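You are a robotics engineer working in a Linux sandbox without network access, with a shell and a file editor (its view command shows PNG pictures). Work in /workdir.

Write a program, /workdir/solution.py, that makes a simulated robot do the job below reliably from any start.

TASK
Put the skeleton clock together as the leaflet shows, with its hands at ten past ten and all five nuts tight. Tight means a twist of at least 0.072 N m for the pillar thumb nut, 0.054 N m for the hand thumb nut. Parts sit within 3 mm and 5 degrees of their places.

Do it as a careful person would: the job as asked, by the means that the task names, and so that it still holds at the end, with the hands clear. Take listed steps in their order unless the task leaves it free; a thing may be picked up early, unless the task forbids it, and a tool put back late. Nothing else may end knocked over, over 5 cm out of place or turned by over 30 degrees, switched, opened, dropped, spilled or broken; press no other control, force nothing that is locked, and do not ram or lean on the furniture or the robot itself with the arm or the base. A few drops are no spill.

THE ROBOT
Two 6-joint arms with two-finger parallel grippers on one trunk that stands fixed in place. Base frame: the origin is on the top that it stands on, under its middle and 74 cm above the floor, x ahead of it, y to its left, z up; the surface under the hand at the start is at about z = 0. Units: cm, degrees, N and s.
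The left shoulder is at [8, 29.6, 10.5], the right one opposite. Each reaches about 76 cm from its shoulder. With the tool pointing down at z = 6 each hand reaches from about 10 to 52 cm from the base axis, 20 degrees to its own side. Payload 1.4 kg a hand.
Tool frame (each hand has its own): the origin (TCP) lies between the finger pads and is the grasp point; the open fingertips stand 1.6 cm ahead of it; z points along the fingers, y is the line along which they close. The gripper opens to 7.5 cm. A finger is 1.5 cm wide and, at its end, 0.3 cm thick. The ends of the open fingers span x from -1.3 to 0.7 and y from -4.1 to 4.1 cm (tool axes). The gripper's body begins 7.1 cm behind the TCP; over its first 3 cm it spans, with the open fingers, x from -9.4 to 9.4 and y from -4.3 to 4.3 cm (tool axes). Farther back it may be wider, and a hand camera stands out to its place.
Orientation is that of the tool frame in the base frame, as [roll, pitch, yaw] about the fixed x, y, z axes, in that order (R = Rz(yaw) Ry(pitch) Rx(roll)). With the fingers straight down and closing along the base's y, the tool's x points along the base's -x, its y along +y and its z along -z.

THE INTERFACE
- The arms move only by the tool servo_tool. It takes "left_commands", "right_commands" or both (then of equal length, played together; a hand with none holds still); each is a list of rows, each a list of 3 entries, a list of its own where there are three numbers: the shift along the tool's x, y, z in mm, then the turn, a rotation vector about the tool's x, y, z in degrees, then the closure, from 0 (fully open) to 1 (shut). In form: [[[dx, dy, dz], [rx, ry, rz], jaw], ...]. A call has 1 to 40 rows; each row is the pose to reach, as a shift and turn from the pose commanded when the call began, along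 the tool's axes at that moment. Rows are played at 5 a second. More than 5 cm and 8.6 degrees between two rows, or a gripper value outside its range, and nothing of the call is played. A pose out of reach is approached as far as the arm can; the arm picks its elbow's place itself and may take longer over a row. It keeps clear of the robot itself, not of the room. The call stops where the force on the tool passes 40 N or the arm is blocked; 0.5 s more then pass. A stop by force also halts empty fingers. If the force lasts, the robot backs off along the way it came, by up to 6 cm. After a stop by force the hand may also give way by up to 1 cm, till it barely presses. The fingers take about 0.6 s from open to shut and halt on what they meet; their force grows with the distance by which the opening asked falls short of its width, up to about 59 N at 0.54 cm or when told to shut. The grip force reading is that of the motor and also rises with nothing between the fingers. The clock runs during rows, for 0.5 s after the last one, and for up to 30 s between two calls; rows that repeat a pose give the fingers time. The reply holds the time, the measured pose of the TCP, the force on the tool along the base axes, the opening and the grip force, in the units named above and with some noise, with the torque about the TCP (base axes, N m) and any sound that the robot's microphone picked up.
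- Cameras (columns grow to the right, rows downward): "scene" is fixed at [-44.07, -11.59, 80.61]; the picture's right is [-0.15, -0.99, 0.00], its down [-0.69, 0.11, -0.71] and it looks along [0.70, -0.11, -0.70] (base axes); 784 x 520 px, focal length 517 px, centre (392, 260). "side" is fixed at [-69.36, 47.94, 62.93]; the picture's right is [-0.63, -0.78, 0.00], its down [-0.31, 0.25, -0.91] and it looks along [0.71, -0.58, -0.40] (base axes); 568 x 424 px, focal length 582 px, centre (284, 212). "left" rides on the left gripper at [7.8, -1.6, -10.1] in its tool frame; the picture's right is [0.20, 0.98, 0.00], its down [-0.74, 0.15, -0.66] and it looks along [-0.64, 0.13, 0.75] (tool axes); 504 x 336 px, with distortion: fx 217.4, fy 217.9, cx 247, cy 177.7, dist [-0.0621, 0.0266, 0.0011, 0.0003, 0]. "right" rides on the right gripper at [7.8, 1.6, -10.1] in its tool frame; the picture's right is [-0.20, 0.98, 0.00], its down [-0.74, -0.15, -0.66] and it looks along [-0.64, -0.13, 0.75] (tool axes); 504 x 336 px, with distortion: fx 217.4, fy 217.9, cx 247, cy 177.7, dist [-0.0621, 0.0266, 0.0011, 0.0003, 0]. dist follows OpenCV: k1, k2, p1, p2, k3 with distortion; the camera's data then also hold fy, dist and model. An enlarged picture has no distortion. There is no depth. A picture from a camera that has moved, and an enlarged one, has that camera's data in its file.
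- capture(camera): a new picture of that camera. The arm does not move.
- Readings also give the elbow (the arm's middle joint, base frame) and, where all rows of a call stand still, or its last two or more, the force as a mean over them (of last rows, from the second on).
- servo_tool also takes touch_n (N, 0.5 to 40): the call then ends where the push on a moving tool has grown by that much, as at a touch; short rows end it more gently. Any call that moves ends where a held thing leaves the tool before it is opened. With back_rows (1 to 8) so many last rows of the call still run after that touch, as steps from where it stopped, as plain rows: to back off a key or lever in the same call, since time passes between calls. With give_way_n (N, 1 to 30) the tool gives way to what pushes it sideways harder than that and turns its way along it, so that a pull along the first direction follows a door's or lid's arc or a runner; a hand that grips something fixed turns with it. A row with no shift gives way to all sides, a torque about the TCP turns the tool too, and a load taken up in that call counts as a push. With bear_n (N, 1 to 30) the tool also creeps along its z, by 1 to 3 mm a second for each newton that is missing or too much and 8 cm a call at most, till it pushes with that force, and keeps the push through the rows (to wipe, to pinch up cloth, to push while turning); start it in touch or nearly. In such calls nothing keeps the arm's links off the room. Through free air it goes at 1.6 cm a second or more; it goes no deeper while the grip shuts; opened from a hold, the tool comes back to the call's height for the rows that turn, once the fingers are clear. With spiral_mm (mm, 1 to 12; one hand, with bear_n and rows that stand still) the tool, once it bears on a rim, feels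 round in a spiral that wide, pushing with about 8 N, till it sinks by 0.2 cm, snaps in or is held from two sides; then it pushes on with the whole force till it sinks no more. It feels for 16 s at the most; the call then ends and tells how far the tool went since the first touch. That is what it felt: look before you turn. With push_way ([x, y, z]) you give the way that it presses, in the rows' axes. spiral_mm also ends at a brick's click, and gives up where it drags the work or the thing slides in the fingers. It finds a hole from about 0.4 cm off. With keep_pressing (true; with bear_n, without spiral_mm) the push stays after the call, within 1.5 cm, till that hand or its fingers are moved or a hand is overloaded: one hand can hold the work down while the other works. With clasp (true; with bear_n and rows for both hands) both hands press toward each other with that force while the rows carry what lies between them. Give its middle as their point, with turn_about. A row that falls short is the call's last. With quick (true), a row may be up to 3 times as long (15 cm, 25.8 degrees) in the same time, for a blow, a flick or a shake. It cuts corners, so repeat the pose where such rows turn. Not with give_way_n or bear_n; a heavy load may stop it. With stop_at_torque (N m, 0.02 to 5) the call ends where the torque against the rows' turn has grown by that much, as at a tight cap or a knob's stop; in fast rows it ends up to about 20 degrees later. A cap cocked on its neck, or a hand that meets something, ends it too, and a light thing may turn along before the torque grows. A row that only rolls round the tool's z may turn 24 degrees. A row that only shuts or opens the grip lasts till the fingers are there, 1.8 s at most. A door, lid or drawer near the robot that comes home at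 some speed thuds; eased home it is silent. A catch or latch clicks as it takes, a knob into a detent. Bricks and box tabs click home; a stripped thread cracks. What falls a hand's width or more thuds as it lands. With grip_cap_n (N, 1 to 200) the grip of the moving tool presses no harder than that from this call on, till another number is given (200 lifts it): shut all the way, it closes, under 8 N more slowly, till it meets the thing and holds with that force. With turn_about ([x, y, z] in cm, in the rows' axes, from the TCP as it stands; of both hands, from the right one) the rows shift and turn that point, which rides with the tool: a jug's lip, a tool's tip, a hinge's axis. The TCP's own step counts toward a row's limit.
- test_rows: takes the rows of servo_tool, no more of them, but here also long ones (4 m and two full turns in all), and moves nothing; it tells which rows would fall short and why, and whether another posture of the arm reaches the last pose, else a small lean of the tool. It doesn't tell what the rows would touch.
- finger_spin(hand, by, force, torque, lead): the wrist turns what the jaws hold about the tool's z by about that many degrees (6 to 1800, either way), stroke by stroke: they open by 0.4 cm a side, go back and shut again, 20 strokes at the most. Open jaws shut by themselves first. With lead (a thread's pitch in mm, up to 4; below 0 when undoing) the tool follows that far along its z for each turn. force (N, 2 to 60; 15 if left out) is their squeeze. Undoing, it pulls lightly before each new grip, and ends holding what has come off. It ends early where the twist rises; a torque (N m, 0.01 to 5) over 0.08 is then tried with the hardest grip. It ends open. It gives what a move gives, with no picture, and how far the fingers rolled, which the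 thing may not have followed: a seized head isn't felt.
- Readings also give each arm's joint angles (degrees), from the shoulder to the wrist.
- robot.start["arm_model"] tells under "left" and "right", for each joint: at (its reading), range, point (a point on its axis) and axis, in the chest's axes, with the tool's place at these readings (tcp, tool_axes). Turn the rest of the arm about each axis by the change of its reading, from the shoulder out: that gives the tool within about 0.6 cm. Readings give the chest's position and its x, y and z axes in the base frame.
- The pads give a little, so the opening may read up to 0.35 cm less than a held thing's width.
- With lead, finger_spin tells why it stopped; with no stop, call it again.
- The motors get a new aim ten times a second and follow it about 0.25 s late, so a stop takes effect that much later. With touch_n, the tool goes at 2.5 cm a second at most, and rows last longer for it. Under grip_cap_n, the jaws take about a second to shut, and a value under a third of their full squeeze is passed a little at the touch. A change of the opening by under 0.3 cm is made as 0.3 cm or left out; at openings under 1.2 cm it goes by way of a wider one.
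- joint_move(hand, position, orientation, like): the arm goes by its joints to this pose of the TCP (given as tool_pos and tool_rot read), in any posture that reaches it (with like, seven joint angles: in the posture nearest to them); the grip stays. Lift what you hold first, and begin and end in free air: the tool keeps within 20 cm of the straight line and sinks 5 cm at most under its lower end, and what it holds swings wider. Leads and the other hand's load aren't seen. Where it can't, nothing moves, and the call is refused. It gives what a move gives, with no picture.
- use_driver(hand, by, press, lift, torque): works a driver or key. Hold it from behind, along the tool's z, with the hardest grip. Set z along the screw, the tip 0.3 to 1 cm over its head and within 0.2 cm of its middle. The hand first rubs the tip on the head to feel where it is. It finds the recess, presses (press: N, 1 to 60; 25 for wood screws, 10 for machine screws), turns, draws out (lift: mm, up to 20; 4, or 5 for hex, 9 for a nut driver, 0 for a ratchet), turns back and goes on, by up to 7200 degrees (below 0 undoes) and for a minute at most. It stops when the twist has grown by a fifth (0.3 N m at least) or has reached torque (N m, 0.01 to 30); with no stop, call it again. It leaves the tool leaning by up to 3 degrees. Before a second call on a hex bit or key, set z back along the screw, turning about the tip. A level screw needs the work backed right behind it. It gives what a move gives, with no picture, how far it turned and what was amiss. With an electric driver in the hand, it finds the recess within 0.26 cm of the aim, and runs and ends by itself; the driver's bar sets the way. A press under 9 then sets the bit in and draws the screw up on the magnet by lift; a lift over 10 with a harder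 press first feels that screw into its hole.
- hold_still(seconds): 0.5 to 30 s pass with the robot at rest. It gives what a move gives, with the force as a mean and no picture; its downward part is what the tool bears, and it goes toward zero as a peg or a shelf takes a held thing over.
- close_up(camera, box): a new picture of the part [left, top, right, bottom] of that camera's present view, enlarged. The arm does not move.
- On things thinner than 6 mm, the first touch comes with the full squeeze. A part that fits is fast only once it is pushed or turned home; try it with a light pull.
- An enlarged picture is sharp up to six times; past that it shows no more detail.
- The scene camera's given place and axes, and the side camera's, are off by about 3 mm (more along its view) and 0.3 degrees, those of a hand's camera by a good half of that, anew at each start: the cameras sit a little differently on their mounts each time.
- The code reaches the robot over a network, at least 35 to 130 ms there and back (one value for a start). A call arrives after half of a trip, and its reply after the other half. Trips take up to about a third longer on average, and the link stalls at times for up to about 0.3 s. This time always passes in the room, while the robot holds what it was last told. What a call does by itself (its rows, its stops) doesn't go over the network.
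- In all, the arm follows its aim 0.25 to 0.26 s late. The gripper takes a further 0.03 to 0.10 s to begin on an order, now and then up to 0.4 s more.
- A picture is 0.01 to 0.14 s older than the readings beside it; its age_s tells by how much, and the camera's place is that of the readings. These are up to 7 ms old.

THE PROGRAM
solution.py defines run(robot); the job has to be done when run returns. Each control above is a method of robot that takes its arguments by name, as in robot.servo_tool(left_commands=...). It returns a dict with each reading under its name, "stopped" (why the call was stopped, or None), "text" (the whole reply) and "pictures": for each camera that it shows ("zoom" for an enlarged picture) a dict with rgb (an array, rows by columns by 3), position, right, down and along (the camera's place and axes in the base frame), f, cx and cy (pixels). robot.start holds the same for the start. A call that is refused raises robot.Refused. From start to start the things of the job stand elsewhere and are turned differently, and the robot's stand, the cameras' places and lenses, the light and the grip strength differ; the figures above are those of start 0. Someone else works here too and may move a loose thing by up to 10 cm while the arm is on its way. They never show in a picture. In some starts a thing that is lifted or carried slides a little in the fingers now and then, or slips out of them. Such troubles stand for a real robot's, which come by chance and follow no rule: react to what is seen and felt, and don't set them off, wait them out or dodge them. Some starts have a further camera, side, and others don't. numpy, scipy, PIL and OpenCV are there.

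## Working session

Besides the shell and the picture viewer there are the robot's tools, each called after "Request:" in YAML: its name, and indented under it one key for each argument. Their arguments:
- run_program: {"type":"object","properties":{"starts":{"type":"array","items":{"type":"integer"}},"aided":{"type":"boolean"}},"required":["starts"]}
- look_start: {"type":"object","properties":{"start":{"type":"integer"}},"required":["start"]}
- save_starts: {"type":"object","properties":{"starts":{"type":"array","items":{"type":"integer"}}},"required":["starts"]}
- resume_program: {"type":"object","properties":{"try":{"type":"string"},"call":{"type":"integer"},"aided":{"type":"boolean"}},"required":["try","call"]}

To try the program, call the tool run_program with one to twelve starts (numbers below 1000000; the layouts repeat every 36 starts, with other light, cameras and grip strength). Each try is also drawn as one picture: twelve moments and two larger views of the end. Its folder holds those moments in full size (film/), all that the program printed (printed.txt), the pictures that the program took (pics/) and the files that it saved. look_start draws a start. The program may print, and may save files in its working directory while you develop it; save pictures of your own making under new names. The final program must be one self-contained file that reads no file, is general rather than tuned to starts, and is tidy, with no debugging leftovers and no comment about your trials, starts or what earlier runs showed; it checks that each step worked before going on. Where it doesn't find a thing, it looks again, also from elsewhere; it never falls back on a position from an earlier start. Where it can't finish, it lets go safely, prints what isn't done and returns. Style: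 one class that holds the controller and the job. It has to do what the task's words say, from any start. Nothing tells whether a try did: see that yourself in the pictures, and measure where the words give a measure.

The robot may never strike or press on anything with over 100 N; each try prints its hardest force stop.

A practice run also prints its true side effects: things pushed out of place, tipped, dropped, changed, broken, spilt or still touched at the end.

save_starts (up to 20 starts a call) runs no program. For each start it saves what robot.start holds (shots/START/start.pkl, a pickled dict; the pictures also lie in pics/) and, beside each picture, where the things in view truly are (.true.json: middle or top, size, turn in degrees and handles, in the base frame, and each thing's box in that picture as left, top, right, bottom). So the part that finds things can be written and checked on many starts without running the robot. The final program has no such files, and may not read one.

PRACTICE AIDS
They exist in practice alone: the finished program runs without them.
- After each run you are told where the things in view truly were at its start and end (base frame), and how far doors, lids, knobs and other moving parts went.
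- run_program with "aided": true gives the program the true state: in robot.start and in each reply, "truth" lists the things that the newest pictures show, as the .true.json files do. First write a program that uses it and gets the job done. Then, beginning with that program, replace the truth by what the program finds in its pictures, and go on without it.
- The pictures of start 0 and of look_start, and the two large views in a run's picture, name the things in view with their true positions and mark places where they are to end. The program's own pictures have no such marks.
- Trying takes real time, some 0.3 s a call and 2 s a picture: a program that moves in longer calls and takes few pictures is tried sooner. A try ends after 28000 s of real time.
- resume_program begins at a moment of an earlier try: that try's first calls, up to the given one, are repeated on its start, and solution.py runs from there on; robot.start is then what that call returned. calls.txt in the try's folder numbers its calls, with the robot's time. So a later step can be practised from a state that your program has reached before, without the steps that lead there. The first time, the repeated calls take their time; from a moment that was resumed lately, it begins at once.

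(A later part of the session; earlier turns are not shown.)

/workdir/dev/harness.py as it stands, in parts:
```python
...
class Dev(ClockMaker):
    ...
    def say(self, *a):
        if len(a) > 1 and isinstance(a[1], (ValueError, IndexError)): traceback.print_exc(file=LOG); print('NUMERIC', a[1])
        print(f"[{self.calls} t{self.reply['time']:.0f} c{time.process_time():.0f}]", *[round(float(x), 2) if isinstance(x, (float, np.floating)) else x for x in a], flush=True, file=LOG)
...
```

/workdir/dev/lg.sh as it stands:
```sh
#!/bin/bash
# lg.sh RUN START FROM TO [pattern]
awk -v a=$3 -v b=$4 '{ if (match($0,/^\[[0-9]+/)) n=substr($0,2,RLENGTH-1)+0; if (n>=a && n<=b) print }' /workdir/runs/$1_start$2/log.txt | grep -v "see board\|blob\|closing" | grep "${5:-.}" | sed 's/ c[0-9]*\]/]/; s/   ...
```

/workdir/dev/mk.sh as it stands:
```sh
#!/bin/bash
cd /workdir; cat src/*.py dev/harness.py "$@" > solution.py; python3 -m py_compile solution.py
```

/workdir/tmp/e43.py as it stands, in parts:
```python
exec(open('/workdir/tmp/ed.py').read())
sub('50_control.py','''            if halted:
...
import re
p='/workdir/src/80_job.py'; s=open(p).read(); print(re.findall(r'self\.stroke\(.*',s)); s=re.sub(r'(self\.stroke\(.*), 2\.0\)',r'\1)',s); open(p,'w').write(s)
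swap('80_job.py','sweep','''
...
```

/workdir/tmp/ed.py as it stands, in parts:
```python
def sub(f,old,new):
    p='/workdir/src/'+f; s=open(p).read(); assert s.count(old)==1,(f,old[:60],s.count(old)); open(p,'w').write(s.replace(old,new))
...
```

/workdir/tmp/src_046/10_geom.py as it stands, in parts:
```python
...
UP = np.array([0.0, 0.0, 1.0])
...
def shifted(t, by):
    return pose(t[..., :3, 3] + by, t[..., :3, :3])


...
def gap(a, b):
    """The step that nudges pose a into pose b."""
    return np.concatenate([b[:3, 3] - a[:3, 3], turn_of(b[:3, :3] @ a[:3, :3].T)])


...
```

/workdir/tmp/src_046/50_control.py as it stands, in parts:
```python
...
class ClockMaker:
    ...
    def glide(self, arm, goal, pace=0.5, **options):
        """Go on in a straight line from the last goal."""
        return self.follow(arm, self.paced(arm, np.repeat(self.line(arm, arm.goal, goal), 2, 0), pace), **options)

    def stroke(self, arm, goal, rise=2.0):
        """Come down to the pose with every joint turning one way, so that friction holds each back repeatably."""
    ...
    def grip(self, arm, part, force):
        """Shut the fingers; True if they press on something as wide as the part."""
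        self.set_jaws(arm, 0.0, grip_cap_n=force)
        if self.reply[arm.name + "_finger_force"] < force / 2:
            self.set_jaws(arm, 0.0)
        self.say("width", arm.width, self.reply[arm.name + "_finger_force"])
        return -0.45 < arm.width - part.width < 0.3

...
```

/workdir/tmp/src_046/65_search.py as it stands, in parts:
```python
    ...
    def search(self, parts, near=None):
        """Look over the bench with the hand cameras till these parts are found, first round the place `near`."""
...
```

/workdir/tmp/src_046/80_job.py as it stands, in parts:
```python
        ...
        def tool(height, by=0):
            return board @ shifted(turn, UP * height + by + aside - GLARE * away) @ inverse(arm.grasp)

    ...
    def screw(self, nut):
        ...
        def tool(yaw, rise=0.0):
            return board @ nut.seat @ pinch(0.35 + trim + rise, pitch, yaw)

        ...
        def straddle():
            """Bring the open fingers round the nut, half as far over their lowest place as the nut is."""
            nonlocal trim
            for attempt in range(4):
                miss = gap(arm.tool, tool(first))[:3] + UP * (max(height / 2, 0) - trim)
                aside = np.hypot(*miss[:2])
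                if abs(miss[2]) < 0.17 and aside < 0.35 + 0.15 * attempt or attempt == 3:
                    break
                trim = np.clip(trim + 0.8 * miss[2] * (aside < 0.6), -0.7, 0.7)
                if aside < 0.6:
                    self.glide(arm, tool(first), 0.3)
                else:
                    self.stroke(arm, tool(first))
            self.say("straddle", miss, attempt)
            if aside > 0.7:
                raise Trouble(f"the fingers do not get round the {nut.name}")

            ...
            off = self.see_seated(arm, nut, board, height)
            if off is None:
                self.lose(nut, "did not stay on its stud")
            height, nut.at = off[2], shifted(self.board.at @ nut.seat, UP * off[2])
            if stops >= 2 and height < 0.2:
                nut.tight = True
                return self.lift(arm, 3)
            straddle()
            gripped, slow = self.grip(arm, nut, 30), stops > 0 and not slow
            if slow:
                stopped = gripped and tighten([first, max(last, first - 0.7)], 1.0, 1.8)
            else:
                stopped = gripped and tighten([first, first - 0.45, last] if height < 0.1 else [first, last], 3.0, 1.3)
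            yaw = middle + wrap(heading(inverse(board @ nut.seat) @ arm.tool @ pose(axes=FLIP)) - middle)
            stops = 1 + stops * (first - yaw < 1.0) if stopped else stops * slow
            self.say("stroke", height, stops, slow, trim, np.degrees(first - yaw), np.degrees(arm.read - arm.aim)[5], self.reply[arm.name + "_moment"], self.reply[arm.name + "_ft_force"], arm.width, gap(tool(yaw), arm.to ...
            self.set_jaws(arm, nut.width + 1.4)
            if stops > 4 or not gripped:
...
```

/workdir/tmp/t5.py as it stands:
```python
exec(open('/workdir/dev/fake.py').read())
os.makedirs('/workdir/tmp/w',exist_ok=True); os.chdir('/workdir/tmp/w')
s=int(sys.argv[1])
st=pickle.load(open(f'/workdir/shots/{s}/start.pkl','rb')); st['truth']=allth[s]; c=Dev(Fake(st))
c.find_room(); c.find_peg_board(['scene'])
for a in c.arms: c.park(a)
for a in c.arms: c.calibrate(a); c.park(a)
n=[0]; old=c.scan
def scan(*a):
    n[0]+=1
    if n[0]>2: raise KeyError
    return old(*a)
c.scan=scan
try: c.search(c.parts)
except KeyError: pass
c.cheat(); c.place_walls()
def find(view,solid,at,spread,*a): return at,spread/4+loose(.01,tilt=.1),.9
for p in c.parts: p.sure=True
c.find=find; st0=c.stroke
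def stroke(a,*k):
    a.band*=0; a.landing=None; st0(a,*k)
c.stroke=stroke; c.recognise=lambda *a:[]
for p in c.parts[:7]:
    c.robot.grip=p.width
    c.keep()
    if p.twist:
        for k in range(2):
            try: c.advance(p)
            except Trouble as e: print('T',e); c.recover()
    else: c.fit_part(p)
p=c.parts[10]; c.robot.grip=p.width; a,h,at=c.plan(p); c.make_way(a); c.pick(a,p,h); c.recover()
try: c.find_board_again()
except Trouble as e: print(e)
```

```bash
cd /workdir; W=150 dev/lg.sh 046 88 1230 1403 | grep -v "held\|  see \|see hour" | cut -c1-150 | head -70
```

```text
[1232 t2198] off [-0.06 0.04 -0.11 0.17 0.54 0.06] [4.1, 3.2, 0.8]
[1236 t2201] see seated [0.8 0.77] [-0.05 0.04 -0.17 0.07 0.17 0.01]
[1236 t2201] RESULT dial [-0.04 -0.04 -0.17 -0.16 0.08 0.01]
[1236 t2201] KEEP 1236
[1236 t2201] plan hour hand 1.9 right False [12. -9. 0.] 16.0 [-12.98 49.99 -32.06 -32.05 -6.06 -20.14] [ 76.39 -10.88 48.03 -50.93 8.35 27.16]
[1240 t2214] miss [-0.24 0.51 -1.24]
[1242 t2218] miss [-0.17 0.04 -1.02]
[1244 t2222] miss [ 0.14 0.2 -0.79]
[1246 t2225] miss [ 0.22 -0.17 -0.38]
[1248 t2229] miss [ 0. -0.06 -0.8 ]
[1250 t2231] miss [-0.07 -0.06 -0.27]
[1252 t2232] miss [ 0.01 -0.08 0.23]
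[1254 t2235] width 0.0 44.4
[1255 t2236] TROUBLE the hour hand was not caught by the fingers
[1263 t2248] plan hour hand 1.9 right True [38.47 1.7 10.22] 24.0 [ -9.77 51.29 -35.46 -17.69 -24.21 -83.2 ] [ 42.84 32.15 -25.29 -23.21 17.56 43.47]
[1267 t2258] miss [ 0.24 0.35 -1.7 ]
[1269 t2262] miss [ 0.42 0.08 -1.07]
[1271 t2265] miss [ 0.06 -0. -1.41]
[1273 t2268] miss [-0.13 -0.35 -0.61]
[1275 t2270] miss [-0.06 -0.49 0.19]
[1275 t2270] TROUBLE the fingers do not get to the hour hand
[1279 t2275] plan hour hand 1.88 right False [ 31.04 -10.96 0. ] 7.5 [-11.84 57.68 -46.23 -17.44 2.61 23.48] [ 37.15 15.36 21.91 -42.36 -4.15 -37.26]
[1283 t2285] miss [-1.91 0.03 -2.13]
[1285 t2287] miss [-1.84 0.13 -1.1 ]
[1287 t2289] miss [-1.65 0.21 -0.01]
[1289 t2291] miss [-1.63 0.22 -0.01]
[1291 t2292] miss [-1.63 0.23 -0.03]
[1293 t2294] miss [-0.78 0.08 0.06]
[1293 t2294] TROUBLE the fingers do not get to the hour hand
 !! 1297 servo_tool stopped in row 6 (right hand): the force on the tool passed its limit at 40 N (the readings are from after the stop); the commande
[1299 t2301] plan hour hand 1.9 right True [38.47 1.7 10.22] 32.0 [ -7.11 46.13 -25.84 -30.49 -30.53 -68.7 ] [ 39.28 31.48 -23.09 -22.52 29.09 60.81]
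[1303 t2310] miss [-0.6 -0.04 -1.63]
[1305 t2313] miss [-0.02 -0.02 -1.08]
[1307 t2316] miss [-0.03 -0.06 -0.03]
[1308 t2317] width 1.75 33.2
[1314 t2330] off [ 0.17 0.19 5.26 -0.24 -0.45 -0.59] [3.3, 0.9, 1.7]
[1317 t2334] off [-0.17 0.02 2.86 -0.46 -0.28 0.02] [4.6, 2.7, 1.8]
[1320 t2337] off [ 0.08 0.16 2.79 0.07 -0.14 0. ] [3.9, 3.4, 0.5]
[1323 t2341] off [ 0.07 0.04 3.04 -0.16 -0.07 -0.34] [4.4, 2.0, 1.1]
[1326 t2343] off [ 0.07 0.02 2.01 -0.12 0.04 -0.18] [3.8, 2.4, 1.9]
[1329 t2345] off [ 0.03 0.15 1.37 0.1 -0.13 -0.18] [3.0, 2.7, 1.3]
[1332 t2347] off [-0.11 -0.02 0.49 0.08 -0.2 -0.32] [4.4, 1.5, 1.4]
[1335 t2349] off [-0.13 -0.04 0.28 0.16 0.07 -0.17] [2.6, 1.6, 1.5]
[1340 t2357] off [ 0.03 0.04 0.49 0.71 0.57 -0.13] [-2.6, -1.6, -2.2]
[1344 t2362] off [-0.06 0.32 0.81 1.34 0.37 0.79] [-3.6, -3.5, -1.4]
[1349 t2370] off [ 0.15 -0.09 0.63 0.97 0.84 -0.37] [-1.8, -1.1, -2.1]
[1354 t2378] off [-0.1 -0.16 0.62 1.22 -0.64 0.87] [1.8, 0.6, 1.1]
[1355 t2381] TROUBLE the hour hand does not go down to its seat
[1363 t2396] set down [-0.06 0.28 -0.06]
[1366 t2399] plan hour hand 1.9 left True [38.44 1.68 10.22] 16.0 [-51.75 -3.04 41.14 -53.81 -3.52 -9.46] [-41.11 27.72 -19.92 -23.31 2.12 10.08]
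[1371 t2415] miss [ 0.06 0.1 -1.12]
[1373 t2419] miss [ 0.03 -0.1 -0.7 ]
[1375 t2421] miss [ 0.05 -0.04 -0.07]
[1376 t2422] width 1.79 32.8
[1381 t2430] off [ 0.38 0.27 5.88 0.9 -1.24 0.24] [0.3, -1.0, 0.0]
[1384 t2433] off [-0.18 0.11 3.34 -0.33 0.3 0.59] [3.1, -2.4, 2.2]
[1387 t2437] off [-0.05 -0.08 2.87 -0.54 0.09 -0.08] [3.5, -2.5, 1.0]
[1390 t2439] off [ 0.14 -0.03 1.9 -0.18 -0.16 0.2 ] [3.6, -3.1, 1.2]
[1393 t2441] off [ 0.12 0.05 1.03 0.14 -0.23 -0.61] [4.1, -2.3, 2.0]
[1396 t2443] off [ 0.08 0. 0.22 -0.11 -0.3 -0.22] [3.3, -1.9, 1.6]
[1399 t2445] off [ 0.03 0.05 -0.08 0.41 -0.64 -0.2 ] [3.3, -2.5, 1.2]
[1403 t2448] see seated [0.74 0.78] [-0.02 -0.01 -0.05 -0.18 -0.5 0.3 ]
[1403 t2448] RESULT hour hand [ 0.01 -0.02 -0.05 0.48 -0.22 0.31]
[1403 t2448] KEEP 1403
[1403 t2448] plan minute hand 1.4 right True [38.38 1.7 11.02] 24.0 [-28.05 2.99 36.13 -57.42 -15.53 -36.72] [ 44.4 28.29 -20.79 -29.53 8.47 18.18]
```

```bash
cd /workdir; cat tmp/ed.py; cat > tmp/e50.py <<'E'
exec(open('tmp/ed.py').read())
sub('80_job.py','''            for attempt in range(4):
                miss = gap(arm.tool, tool(first))[:3] + UP * (max(height / 2, 0) - trim)
                aside = np.hypot(*miss[:2])
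                if abs(miss[2]) < 0.17 and aside < 0.35 + 0.15 * attempt or attempt == 3:
                    break
                trim = np.clip(trim + 0.8 * miss[2] * (aside < 0.6), -0.7, 0.7)
                if aside < 0.6:
                    self.glide(arm, tool(first), 0.3)
                else:
                    self.stroke(arm, tool(first))
            self.say("straddle", miss, attempt)
            if aside > 0.7:
''','''            due, lead = tool(first, max(height / 2, 0) - trim), 0.0
            for attempt in range(6):
                miss = gap(arm.tool, due)[:3]
                aside = np.hypot(*miss[:2])
                if abs(miss[2]) < 0.17 + 0.015 * attempt and aside < 0.35 + 0.07 * attempt or attempt == 5:
                    break
                trim = np.clip(trim + 0.7 * miss[2] * (attempt == 0 and aside < 0.6), -0.7, 0.7)
                lead += 0.6 * miss[2] * (attempt > 1)
                self.stroke(arm, shifted(due, UP * lead))
            self.say("straddle", miss, attempt)
            if aside > 0.7 or miss[2] > 0.3:
''')
sub('80_job.py','''            gripped, slow = self.grip(arm, nut, 30), stops > 0 and not slow
''','''            gripped = self.grip(arm, nut, 30) and arm.width < nut.width - 0.065  # wider is the collar under the nut
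            slow = stops > 0 and not slow
''')
E
python3 tmp/e50.py; cat > tmp/n9.py <<'E'
import re,glob,collections
w=[]
for f in sorted(glob.glob('runs/04*_*/log.txt')):
    name=None
    for l in open(f):
        m=re.search(r'\] plan (.*?) \d\.\d+ (left|right)',l)
        if m: name=m[1]
        m=re.search(r'\] width (\S+) (\S+)',l)
        if m and name and 'pillar' in name and float(m[1])>0.5: w.append(float(m[1]))
print(sorted(collections.Counter(w).items())[-8:],len(w))
E
python3 tmp/n9.py
```

```text
def sub(f,old,new):
    p='/workdir/src/'+f; s=open(p).read(); assert s.count(old)==1,(f,old[:60],s.count(old)); open(p,'w').write(s.replace(old,new))
def swap(f,name,new):
    import re
    p='/workdir/src/'+f; s=open(p).read()
    m=re.search(r'^    def '+name+r'\(.*?(?=^    def |^    # -----|\Z)',s,re.S|re.M); assert m,(f,name)
    tail='\n' if m.end()<len(s) else ''
    open(p,'w').write(s[:m.start()]+(new.strip('\n')+'\n'+tail if new else '')+s[m.end():])
[(1.44, 75), (1.45, 113), (1.46, 87), (1.47, 60), (1.48, 132), (1.49, 11), (1.5, 79), (1.51, 6)] 812
```

```bash
cd /workdir; cat src/70_plan.py; sed -n 1,34p src/40_arm.py; sed -n 46,146p src/40_arm.py
```

```text
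    # ------------------------------------------------------------ choosing grasps

    def holds(self, part, tipped):
        """Tool poses in the part's frame, by kind of hold and yaw, with a cost for each and the pitch of each kind."""
        sides = [-4.6, 4.6] if part.solid is DIAL else [0.0]
        pitch, side, deep = (a.reshape(-1, 1) for a in np.meshgrid(PITCHES, sides, [1, 0] if tipped else [1]))
        tools = pinch(np.maximum(part.low + 0.15, 0.37 * (pitch > 0.85)), pitch, part.yaws, side, deep)
        return tools, ((pitch - 0.25) / 0.6) ** 2 - deep + np.where(self.leeroom(part, tools, 0.5) > 0, 1, np.inf), pitch

    def tilts(self, part, pitch):
        """How a part in a steep hold leans as it is stood on the table: no more than lets it right itself."""
        foot = np.linalg.norm(part.solid.corners[part.solid.corners[:, 2] < 0.1, :2], axis=1).max()
        most = 0.78 * np.arctan2(min(foot, 0.9), part.low + 0.7)
        tilt = np.clip(pitch - np.clip(pitch, -0.62, 0.77), -most, most)
        return pose(np.multiply.outer(foot * np.abs(np.sin(tilt)), UP), rz(part.yaws) @ ry(tilt) @ rz(-part.yaws))

    def leeroom(self, part, tools, extra):
        """The gap between the part and the gripper, opened by that much more, at these tool poses in the part's frame."""
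        balls = gripper_balls(part.width + extra, (0, 0))
        room = part.solid.distance(carry(tools, balls[:, :3]).reshape(-1, 3)).reshape(*tools.shape[:-2], -1) - balls[:, 3]
        return room.min(-1)

    def rate(self, arm, tools, rises, widths, skip=None):
        """A cost for coming down to each tool pose past these heights; without `skip`, by reach alone."""
        joints = arm.solve(np.stack([shifted(tools, UP * rise) for rise in rises]))
        slack, low = arm.slack(joints).min(0), np.nan_to_num(joints[0])
        cost = (low[..., 4] / 0.9) ** 2 + (low[..., 5] / 1.6) ** 2 + np.maximum(-low[..., 2] - 0.5, 0) * 2 + 2 / np.maximum(slack, 1)
        for other, tried in self.shunned:
            cost += 4 * (other is arm) * (np.abs(low - tried).max(-1) < 0.22)
        good = slack > 1.0
        for width in widths if skip is not None else ():
            centres, radii = arm.balls(joints[0, good], width)
            cost[good] += 3 * np.maximum(1.2 - (centres[..., 2] - radii)[:, radii > 1].min(1), 0) / len(widths)
            good[good] = (centres[..., 2] - 1.25 * radii).min(1) > -0.1
            if good.any():
                room = self.clearance(arm, joints[:, good].reshape(-1, 6), width, -0.9, skip + self.arms).reshape(len(rises), -1).min(0)
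                tight = np.maximum(1 - self.keep_out(arm, joints[:, good].reshape(-1, 6), width), 0).reshape(len(rises), -1).max(0)
                cost[good] += (0.5 / np.maximum(room, 0.1) + 2.5 * tight ** 2) / len(widths)
                good[good] = room > 0.15
        return np.where(good, cost, np.inf)

    def snugness(self, part, up, tools):
        """A cost for how near the open gripper passes the part on its way down to these holds; `up` is in the part's frame."""
        room = np.min([self.leeroom(part, shifted(tools, rise * up), extra)
                       for rise, extra in ((0.45, 2.0), (0.45, 1.2), (1.2, 2.0), (2.2, 2.0))], 0)
        return np.where(room > 0.1, 7 * np.maximum(0.45 - room, 0), np.inf)

    def rate_picks(self, part, tools, asks=150):
        """For each arm, a cost for taking the part with these holds.

        After a failed try, the robot is asked about so many of the holds that come near its own body.
        """
        sunk, opening = self.sunk(carry(part.at, part.solid.corners)), part.width + 2.0
        at, snug = shifted(part.at, UP * np.clip(sunk, -0.4 * (sunk > -1), 0.8)), self.snugness(part, part.at[2, :3], tools)
        costs = [self.rate(arm, at @ tools, [0, 1.5, 3], [opening], [part]) + snug for arm in self.arms]
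        for arm, cost in zip(self.arms, costs):
            if part.balks and np.linalg.norm(arm.tool[:3, 3] - at[:3, 3]) < 22:
                for rank, index in enumerate(sorted(map(tuple, np.argwhere(np.isfinite(cost))), key=cost.item)):
                    tool = at @ tools[index]
                    if self.keep_out(arm, arm.solve(tool[None]), opening) < 2.2:
                        cost[index] += self.objection(arm, tool, opening) if rank < asks else 30
        return costs

    def plan(self, part):
        """The next move for the part, if there is one: arm, hold, and its pose at the seat or where to regrasp it."""
        start, part.width = part.at, part.girth
        tools, cost, pitch = self.holds(part, lean(start) > 40)
        steep = np.select([np.abs(pitch - 0.04) > 0.67, np.abs(pitch - 0.15) > 0.45], [np.inf, 8.0])
        tilts = self.tilts(part, pitch * (lean(start) > 40))
        seat = self.board.at @ part.seat
        rises = [0.1, *np.linspace(1.0, part.gates[0] + 1.6, 4)]
        picks = [pick + cost + (tools[..., :3, 1] @ start[2, :3] / 0.2) ** 2 for pick in self.rate_picks(part, tools)]
        seats = [self.rate(arm, seat @ tools, rises, [part.width + 0.9, part.width], [part]) + cost + steep for arm in self.arms]

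        def join(first, second):
            """Costs by turn of the part between two places, with the best kind of hold and yaw for each."""
            totals = np.array([first + np.roll(second, -turn, 1) for turn in range(len(YAWS))]).reshape(len(YAWS), -1)
            return totals.min(1), totals.argmin(1)

        def move(arm, choices, turn, at):
            hold, tilt = (poses.reshape(-1, 4, 4)[choices[turn]] for poses in (tools, tilts))
            return arm, hold, at @ pose(axes=rz(YAWS[turn])) @ tilt

        def via(spot, skip):
            at, found = pose(spot), []
            there = [self.rate(arm, at @ tilts @ tools, [0, 1.5, 3], [part.width + 2.0], skip) + cost for arm in self.arms]
            onward = np.min([join(put, again)[0] for put, again in zip(seats, there)], 0)
            onward = np.minimum(onward if part.keyed else onward.min(), 40 + np.linalg.norm(spot - seat[:3, 3]) / 2)
            for arm, pick, put in zip(self.arms, picks, there):
                totals, choices = join(pick, put)
                turn = (totals + onward).argmin()
                found.append(((totals + onward)[turn] + 2, move(arm, choices, turn, at)))
            return min(found, key=lambda o: o[0])

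        options = []
        for arm, pick, put in zip(self.arms, picks, seats):
            totals, choices = join(pick, put)
            turn = 0 if part.keyed else totals.argmin()
            options.append((totals[turn], move(arm, choices, turn, seat)))
        if min(o[0] for o in options) > 9 and np.isfinite(picks).any():
            spots = sorted(self.free_spots(part), key=lambda spot: via(spot, None)[0])
            options += [via(spot, [part]) for spot in spots[:8]]
        total, chosen = min(options, key=lambda o: o[0])
        return chosen if np.isfinite(total) else None

    def fetch(self, part):
        """A move that takes an awkwardly placed part by whatever can be pinched and leaves it where it is better to get at."""
        up, picks, options = part.at[2, :3], [], []
        for part.width, tools in any_pinches(part.solid, part.yaws):
            tools = tools[(tools[:, :3, 2] @ up < -0.3) & (self.leeroom(part, tools, 0.3) > 0.03)]
            if len(tools):
                cost = 6 * (1 + tools[:, :3, 2] @ up) + 2 * (abs(part.width - part.girth) > 0.3)
                cost += (tools[:, :3, 1] @ up / (0.25 if part.width > 0.5 else 1.0)) ** 2
                for arm, pick in zip(self.arms, self.rate_picks(part, tools, 25) + cost):
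                    picks += [(pick[i], arm, tools[i], part.width) for i in np.flatnonzero(np.isfinite(pick))]
        part.width = part.girth
        lying = [axes for axes in [part.at[:3, :3], *part.solid.stances(False)] if 40 < lean(axes) < 105][:1] * (lean(part.at) > 40)
        for axes in [np.eye(3), *lying] * bool(picks):
            places = self.placements(part, axes)
            onward = self.prospects(part, places) + 30 * (np.linalg.norm(places[:, :3, 3] - part.at[:3, 3], axis=1) < 4)
            best = onward.argsort()[:150] if lean(axes) > 40 else slice(None)
            for cost, arm, hold, width in sorted(picks, key=lambda pick: pick[0] + 30 * max(axes[2] @ pick[2][:3, 2] + 0.75, 0))[:16]:
                totals = cost + self.rate(arm, places[best] @ hold, [0, 3], [width + 1.0], [part]) + onward[best]
                options.append((totals.min(), width, (arm, hold, places[best][totals.argmin()])))
        total, part.width, chosen = min(options, key=lambda o: o[0], default=(np.inf, part.girth, None))
        return chosen if np.isfinite(total) else None

    def prospects(self, part, places):
        """A cost for going on with the part from each of these poses, which differ only in place and heading."""
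        cost, up = 0.15 * np.linalg.norm(places[:, :3, 3] - self.board.at[:3, 3], axis=1), places[0, 2, :3]
        if lean(places[0]) < 40:
            return cost + 2 * (part.low > 1)
        tools, ease, _ = self.holds(part, True)
        ease = ease + self.snugness(part, up, tools)
        good = (np.abs(tools[..., :3, 1] @ up) < 0.14) & (tools[..., :3, 2] @ up < -0.6) & np.isfinite(ease)
        if not good.any():
            return cost + 60
        onward = [self.rate(arm, places[:, None] @ tools[good], [0, 3], [part.width + 2.0], [part]) + ease[good] for arm in self.arms]
        return cost + 4 + np.min(onward, (0, 2), initial=60)

    def placements(self, part, axes):
        """Poses at free spots of the table in which the part is tipped as these axes say."""
        corners = part.solid.corners @ axes.T
        resting = pose(-axes @ part.solid.middle * [1, 1, 0] - UP * corners[:, 2].min(), axes)
        return np.array([pose(spot, rz(yaw)) @ resting for spot in self.free_spots(part) for yaw in YAWS])

    def place_for(self, arm):
        """The pose on the table in which the arm can best leave what it holds: upright, or else as it was found."""
        part = arm.held
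        for axes in (np.eye(3), arm.origin[:3, :3]):
            places = self.placements(part, axes)
            cost = self.rate(arm, places @ inverse(arm.grasp), [0.2, 1.5, 3], [part.width + 1.0], [part])
            if np.isfinite(cost).any():
                return places[np.argmin(cost + 0.05 * np.linalg.norm(places[:, :3, 3] - part.at[:3, 3], axis=1))]
        return arm.origin

    def free_spots(self, part):
        """Places on the table with room for the part and the fingers."""
        grid = np.array([(x, y, 0.0) for x in np.arange(12, 58, 3.0) for y in np.arange(-51, 52, 3.0)])
        grid = grid[np.linalg.norm(grid - self.board.at[:3, 3], axis=1) < 48]
        room = (grid @ self.walls[:, :3].T + self.walls[:, 3]).min(1, initial=99) - 8
        for body, at in self.bodies([part, *self.arms]):
            room = np.minimum(room, body.distance(carry(inverse(at), grid + UP * 0.5)))
        room = np.minimum(room, carry(inverse(self.leaflet.at), grid)[:, 1] + 62)
        room -= np.linalg.norm(part.solid.corners[:, :2], axis=1).max()
        spots = []
        for i in np.argsort(-np.minimum(room, 5) + 0.01 * np.linalg.norm(grid - self.board.at[:3, 3], axis=1)):
            if room[i] > 1.5 and all(np.linalg.norm(grid[i] - spot) > 5 for spot in spots):
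                spots.append(grid[i])
        return spots or [part.at[:3, 3] * [1, 1, 0]]


# ---------------------------------------------------------------- the arms

FLIP = np.diag([-1.0, 1.0, -1.0])
UPPER_ARM, FOREARM, WRIST, REACH = 26.4, np.array([24.5, 0, 6.0]), 7.4, np.array([-4.4, 0, -16.625])
LOWEST, HIGHEST = np.radians([[-145, -86, -74, -170, -86, -116], [145, 116, 83, -3.5, 86, 116]])
TIP = 1.55


def fingers(width):
    """Both fingers at that opening, in the tool's frame."""
    blocks = []
    for side in (1, -1):
        tip, knee, root = [[(x, side * (width / 2 + y), z) for x, y in ((0.66, inner), (0.66, outer), (far, outer), (far, inner))]
                           for z, inner, outer, far in ((1.46, 0, 0.26, -0.54), (-1.18, 0.08, 0.73, -2.85), (-5.6, 0.38, 2.57, -6.86))]
        blocks.append(block(tip + knee, "robot", [(tip[1], knee[1], 1), (tip[3], knee[3], 1), (tip[0], tip[3], 1), (tip[0], tip[1], 1)]))
        blocks.append(block(knee + root, "robot", [(knee[1], root[1], 1), (knee[3], np.add(knee[3], root[3]) / 2, 1)]))
    return Solid([], blocks)


def gripper_balls(width, camera):
    """Spheres (x, y, z, radius) that fill the gripper, in the tool's frame."""
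    balls = [(-4.4, 0, -12, 3.2), (-4.4, 0, -16.5, 3.2), (8.5, camera[1], -11.5, 2.0),
             (5, camera[1], -12.5, 1.3), (1.5, camera[1], -12.5, 1.3)]
    for x in (-8.3, -5.7, -3.1, -0.6):
        balls += [(x, y, -8.5, 1.6) for y in (-3, 0, 3)] + [(x, side * (width / 2 + 1.2), -6.6, 1.5) for side in (1, 0, -1)]
    for z in (1.45, 1.0, 0.5, 0.0, -0.6, -1.2, -1.9, -2.7, -3.6, -4.7):
        r = np.interp(-z, [-1.45, 1.2, 5.6], [0.15, 0.37, 1.25])
        far = np.interp(-z, [-1.6, 3.8, 5.6], [-0.6, -5.5, -9.5]) + r
        balls += [(x, side * (width / 2 + r), z, r) for side in (1, -1) for x in (0.66 - r, (0.66 - r + far) / 2, far)]
    return np.array(balls)


def any_pinches(solid, yaws):
    """The ways to pinch the solid's tubes across and its discs by the rim: each a width and tool poses in its frame."""
    ways, pitch = [], np.radians(np.arange(7.5, 360, 15))[:, None]
    for x, y, low, high, radius, *_ in solid.tubes:
        for height in np.linspace(low, high, int(high - low) + 3)[1:-1] if 0.4 < radius < 2.6 and x == y == 0 else ():
            tools = pose(UP * height, rz(yaws) @ ry(-pitch) @ FLIP) @ pose((-0.06, 0, min(radius - 0.28, 0.3) - TIP))
            ways.append((2 * radius, tools.reshape(-1, 4, 4)))
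        if 0.1 < high - low < 0.4 and radius > 1.3:
            tools = pose(axes=rz(yaws)) @ pose((radius - 0.25, 0, (low + high) / 2))
            tools = tools @ pose(axes=rx(np.pi / 2) @ ry(np.radians([-130, -110, -90, -70, -50])))[:, None]
            tools = (tools @ pose(axes=rz(np.array([0, np.pi])))[:, None, None]) @ pose((-0.06, 0, 0.4 - TIP))
            ways.append((high - low, tools.reshape(-1, 4, 4)))
    return ways


class Arm:
    """One arm's geometry and state. Joint angles are true ones, unless they are called read or aimed."""

    def __init__(self, name, start):
        self.name = name
        self.base = np.array(start["arm_model"][name]["point"][0]) * [1, 1, 0] + np.array(start["chest position"]) * UP
        self.offset, self.shift, self.stand = np.zeros(6), np.zeros(6), np.eye(4)
        self.mount = inverse(told_pose(start, name)) @ View(start["pictures"][name]).told
        self.band = np.radians([[0.25, 0.9, 0.7, 0.7, 0.6, 0.65], [0.25, 1.15, 1.3, 0.6, 0.6, 0.65]])
        self.read = self.aim = self.mark = self.solve(told_pose(start, name))
        self.way = np.ones(6)
        self.width = self.opening = min(start[name + "_width"], 7.5)
        self.held = self.grasp = self.origin = self.goal = self.landing = None

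    @property
    def joints(self):
        return self.read + self.offset

    @property
    def tool(self):
        return self.place(self.joints)

    def camera(self, joints):
        return self.place(joints) @ nudged(self.mount, self.shift)

    def sway(self, joints, at):
        """How a pose that is tied to the camera moves with each joint, the camera's mount and the arm's stand."""
        seen = inverse(self.camera(joints)) @ at
        cameras = [*self.camera(joints + 1e-4 * np.eye(6)),
                   *(self.place(joints) @ nudged(self.mount, self.shift + step) for step in 1e-4 * np.eye(6)),
                   *(nudged(np.eye(4), step) @ self.camera(joints) for step in 1e-4 * np.eye(6))]
        return np.array([gap(at, camera @ seen) for camera in cameras]).T / 1e-4

    def links(self, joints):
        """Shoulder, elbow, end of the forearm, the wrist's frame before its roll, and the tool's pose."""
        yaw, (upper, fore, wrist) = self.stand[:3, :3] @ rz(joints[..., 0]), np.moveaxis(np.cumsum(joints[..., 1:4], -1), -1, 0)
        shoulder = carry(self.stand, self.base) + 2 * yaw[..., 0]
        elbow = shoulder + UPPER_ARM * (yaw @ ry(upper))[..., 2]
        end = elbow + yaw @ ry(fore) @ FOREARM
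        axes = yaw @ ry(wrist)
        hand = pose(end - WRIST * axes[..., 2], axes @ rx(joints[..., 4]))
        axes = hand[..., :3, :3] @ rz(joints[..., 5])
        return shoulder, elbow, end, hand, pose(hand[..., :3, 3] + axes @ REACH, axes @ FLIP)

    def place(self, joints):
        return self.links(joints)[-1]

    def solve(self, tool):
        """The joint angles for tool poses; NaN where they are out of reach."""
        tool = inverse(self.stand) @ tool
        axes = tool[..., :3, :3] @ FLIP
        x, y, z = np.moveaxis(tool[..., :3, 3] - axes @ REACH - self.base, -1, 0)
        yaw = np.arctan2(y, x)
        m = rz(-yaw) @ axes
        pitch = np.arctan2(m[..., 0, 2], m[..., 2, 2])
        out, up, fore = np.hypot(x, y) - 2 + WRIST * np.sin(pitch), z + WRIST * np.cos(pitch), np.linalg.norm(FOREARM)
        bend = (out ** 2 + up ** 2 - UPPER_ARM ** 2 - fore ** 2) / (2 * UPPER_ARM * fore)
        bend = np.arccos(np.where(np.abs(bend) <= 1.1, np.clip(bend, -1, 1), np.nan))
        upper = np.arctan2(out, up) - np.arctan2(fore * np.sin(bend), UPPER_ARM + fore * np.cos(bend))
        elbow = bend - np.arctan2(FOREARM[0], FOREARM[2])
        return np.stack([yaw, upper, elbow, pitch - upper - elbow, -np.arcsin(np.clip(m[..., 1, 2], -1, 1)),
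                         np.arctan2(m[..., 1, 0], m[..., 1, 1])], -1)

    def slack(self, joints):
        """How far (degrees) the nearest joint is from its end; negative beyond it.

        A wrist that is bent farther than it reads meets its stop early, the more so as the arm stretches.
        """
        read = joints - self.offset
        early = max(self.offset[3] - 0.026, 0) * np.maximum(-read[..., 2] - 0.35, 0) / 0.26
        room = np.minimum(np.minimum(read - LOWEST, HIGHEST - read).min(-1), HIGHEST[3] - early - read[..., 3])
        return np.degrees(np.nan_to_num(room, nan=-1.0))

    def balls(self, joints, width):
        """Centres and radii of spheres that fill the arm; the gripper's come first."""
        shoulder, elbow, end, hand, tool = self.links(joints)
        grip = gripper_balls(width, self.mount[:3, 3])
        wrist = carry(hand, [(0, 0, 0), (5.3, 0, 0), (2.5, 4, 6), (2.5, -4, 6)])
        limbs = np.stack([a + (b - a) * share for a, b in ((end, elbow), (elbow, shoulder))
                          for share in np.arange(5) / 5], -2)
        return (np.concatenate([carry(tool, grip[:, :3]), wrist, limbs], -2),
                np.concatenate([grip[:, 3], [3.5, 3.7, 4, 4], [4.5] * 5, [6, 5.5, 4.5, 4.5, 4.5]]))


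def told_pose(reply, name):
    return pose(reply[name + "_tool_pos"], Rotation.from_euler("xyz", reply[name + "_tool_rot"], degrees=True).as_matrix())
```

```bash
cd /workdir; cp -r src tmp/src_047; dev/mk.sh dev/p6.py; timeout 500 python3 tmp/t5.py 2 2>&1 | tail -5 | cut -c1-200; rm -f tmp/w/state_*; cat dev/p6.py | head -40; grep -c straddle solution.py; df -h /workdir | tail -1
```

```text
[396 t627 c55]   see held [0.9 1. ] [0. 0. 0. 0. 0. 0.]
[398 t631 c55]   see held [0.9 1. ] [0. 0. 0. 0. 0. 0.]
[399 t633 c55] set down [-0.  -0.  -0.5]
[402 t637 c55]   see minute wheel [0.9 0. ] [0. 0. 0. 0. 0. 0.]
[408 t650 c55]   see backboard 0.9 [0. 0. 0. 0. 0. 0.]
class Full(Dev):
    limit=3800
    def fit_part(self,p):
        if p is self.parts[0]:
            self.keep()
            for q in self.parts: self.say(q.name,None if q.at is None else (carry(q.at,q.solid.middle),round(lean(q.at)),round(np.degrees(heading(q.at)))))
            print('missing',[q.name for q in self.parts if q.at is None])
        super().fit_part(p); self.keep()
    def advance(self,p):
        if p.at is not None and lean(p.at)>6: self.keep(); self.say('TIPPED',p.name,p.at[:3,3],lean(p.at))
        super().advance(p)
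@guard
def run(robot):
    Full(robot).work()
3
/dev/vda        252G   25G   57G  31% /
```

```bash
cd /workdir; timeout 500 python3 tmp/t5.py 2 > tmp/t5.out 2>&1; rm -f tmp/w/state_*; grep -c straddle tmp/t5.out; grep "straddle\|stroke\|Trace\|Error\|TROUB" tmp/t5.out | head -12 | cut -c1-170; cat tmp/t5.py
```

```text
1
[373 t582 c51] straddle [ 0.  0. -0.] 1
[375 t584 c51] stroke 0.55 0 False 0.19 -0.0 0.0 [0. 0. 0.] [0. 0. 0.] 1.6 [-0.    0.   -0.08]
exec(open('/workdir/dev/fake.py').read())
os.makedirs('/workdir/tmp/w',exist_ok=True); os.chdir('/workdir/tmp/w')
s=int(sys.argv[1])
st=pickle.load(open(f'/workdir/shots/{s}/start.pkl','rb')); st['truth']=allth[s]; c=Dev(Fake(st))
c.find_room(); c.find_peg_board(['scene'])
for a in c.arms: c.park(a)
for a in c.arms: c.calibrate(a); c.park(a)
n=[0]; old=c.scan
def scan(*a):
    n[0]+=1
    if n[0]>2: raise KeyError
    return old(*a)
c.scan=scan
try: c.search(c.parts)
except KeyError: pass
c.cheat(); c.place_walls()
def find(view,solid,at,spread,*a): return at,spread/4+loose(.01,tilt=.1),.9
for p in c.parts: p.sure=True
c.find=find; st0=c.stroke
def stroke(a,*k):
    a.band*=0; a.landing=None; st0(a,*k)
c.stroke=stroke; c.recognise=lambda *a:[]
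for p in c.parts[:7]:
    c.robot.grip=p.width
    c.keep()
    if p.twist:
        for k in range(2):
            try: c.advance(p)
            except Trouble as e: print('T',e); c.recover()
    else: c.fit_part(p)
p=c.parts[10]; c.robot.grip=p.width; a,h,at=c.plan(p); c.make_way(a); c.pick(a,p,h); c.recover()
try: c.find_board_again()
except Trouble as e: print(e)
```

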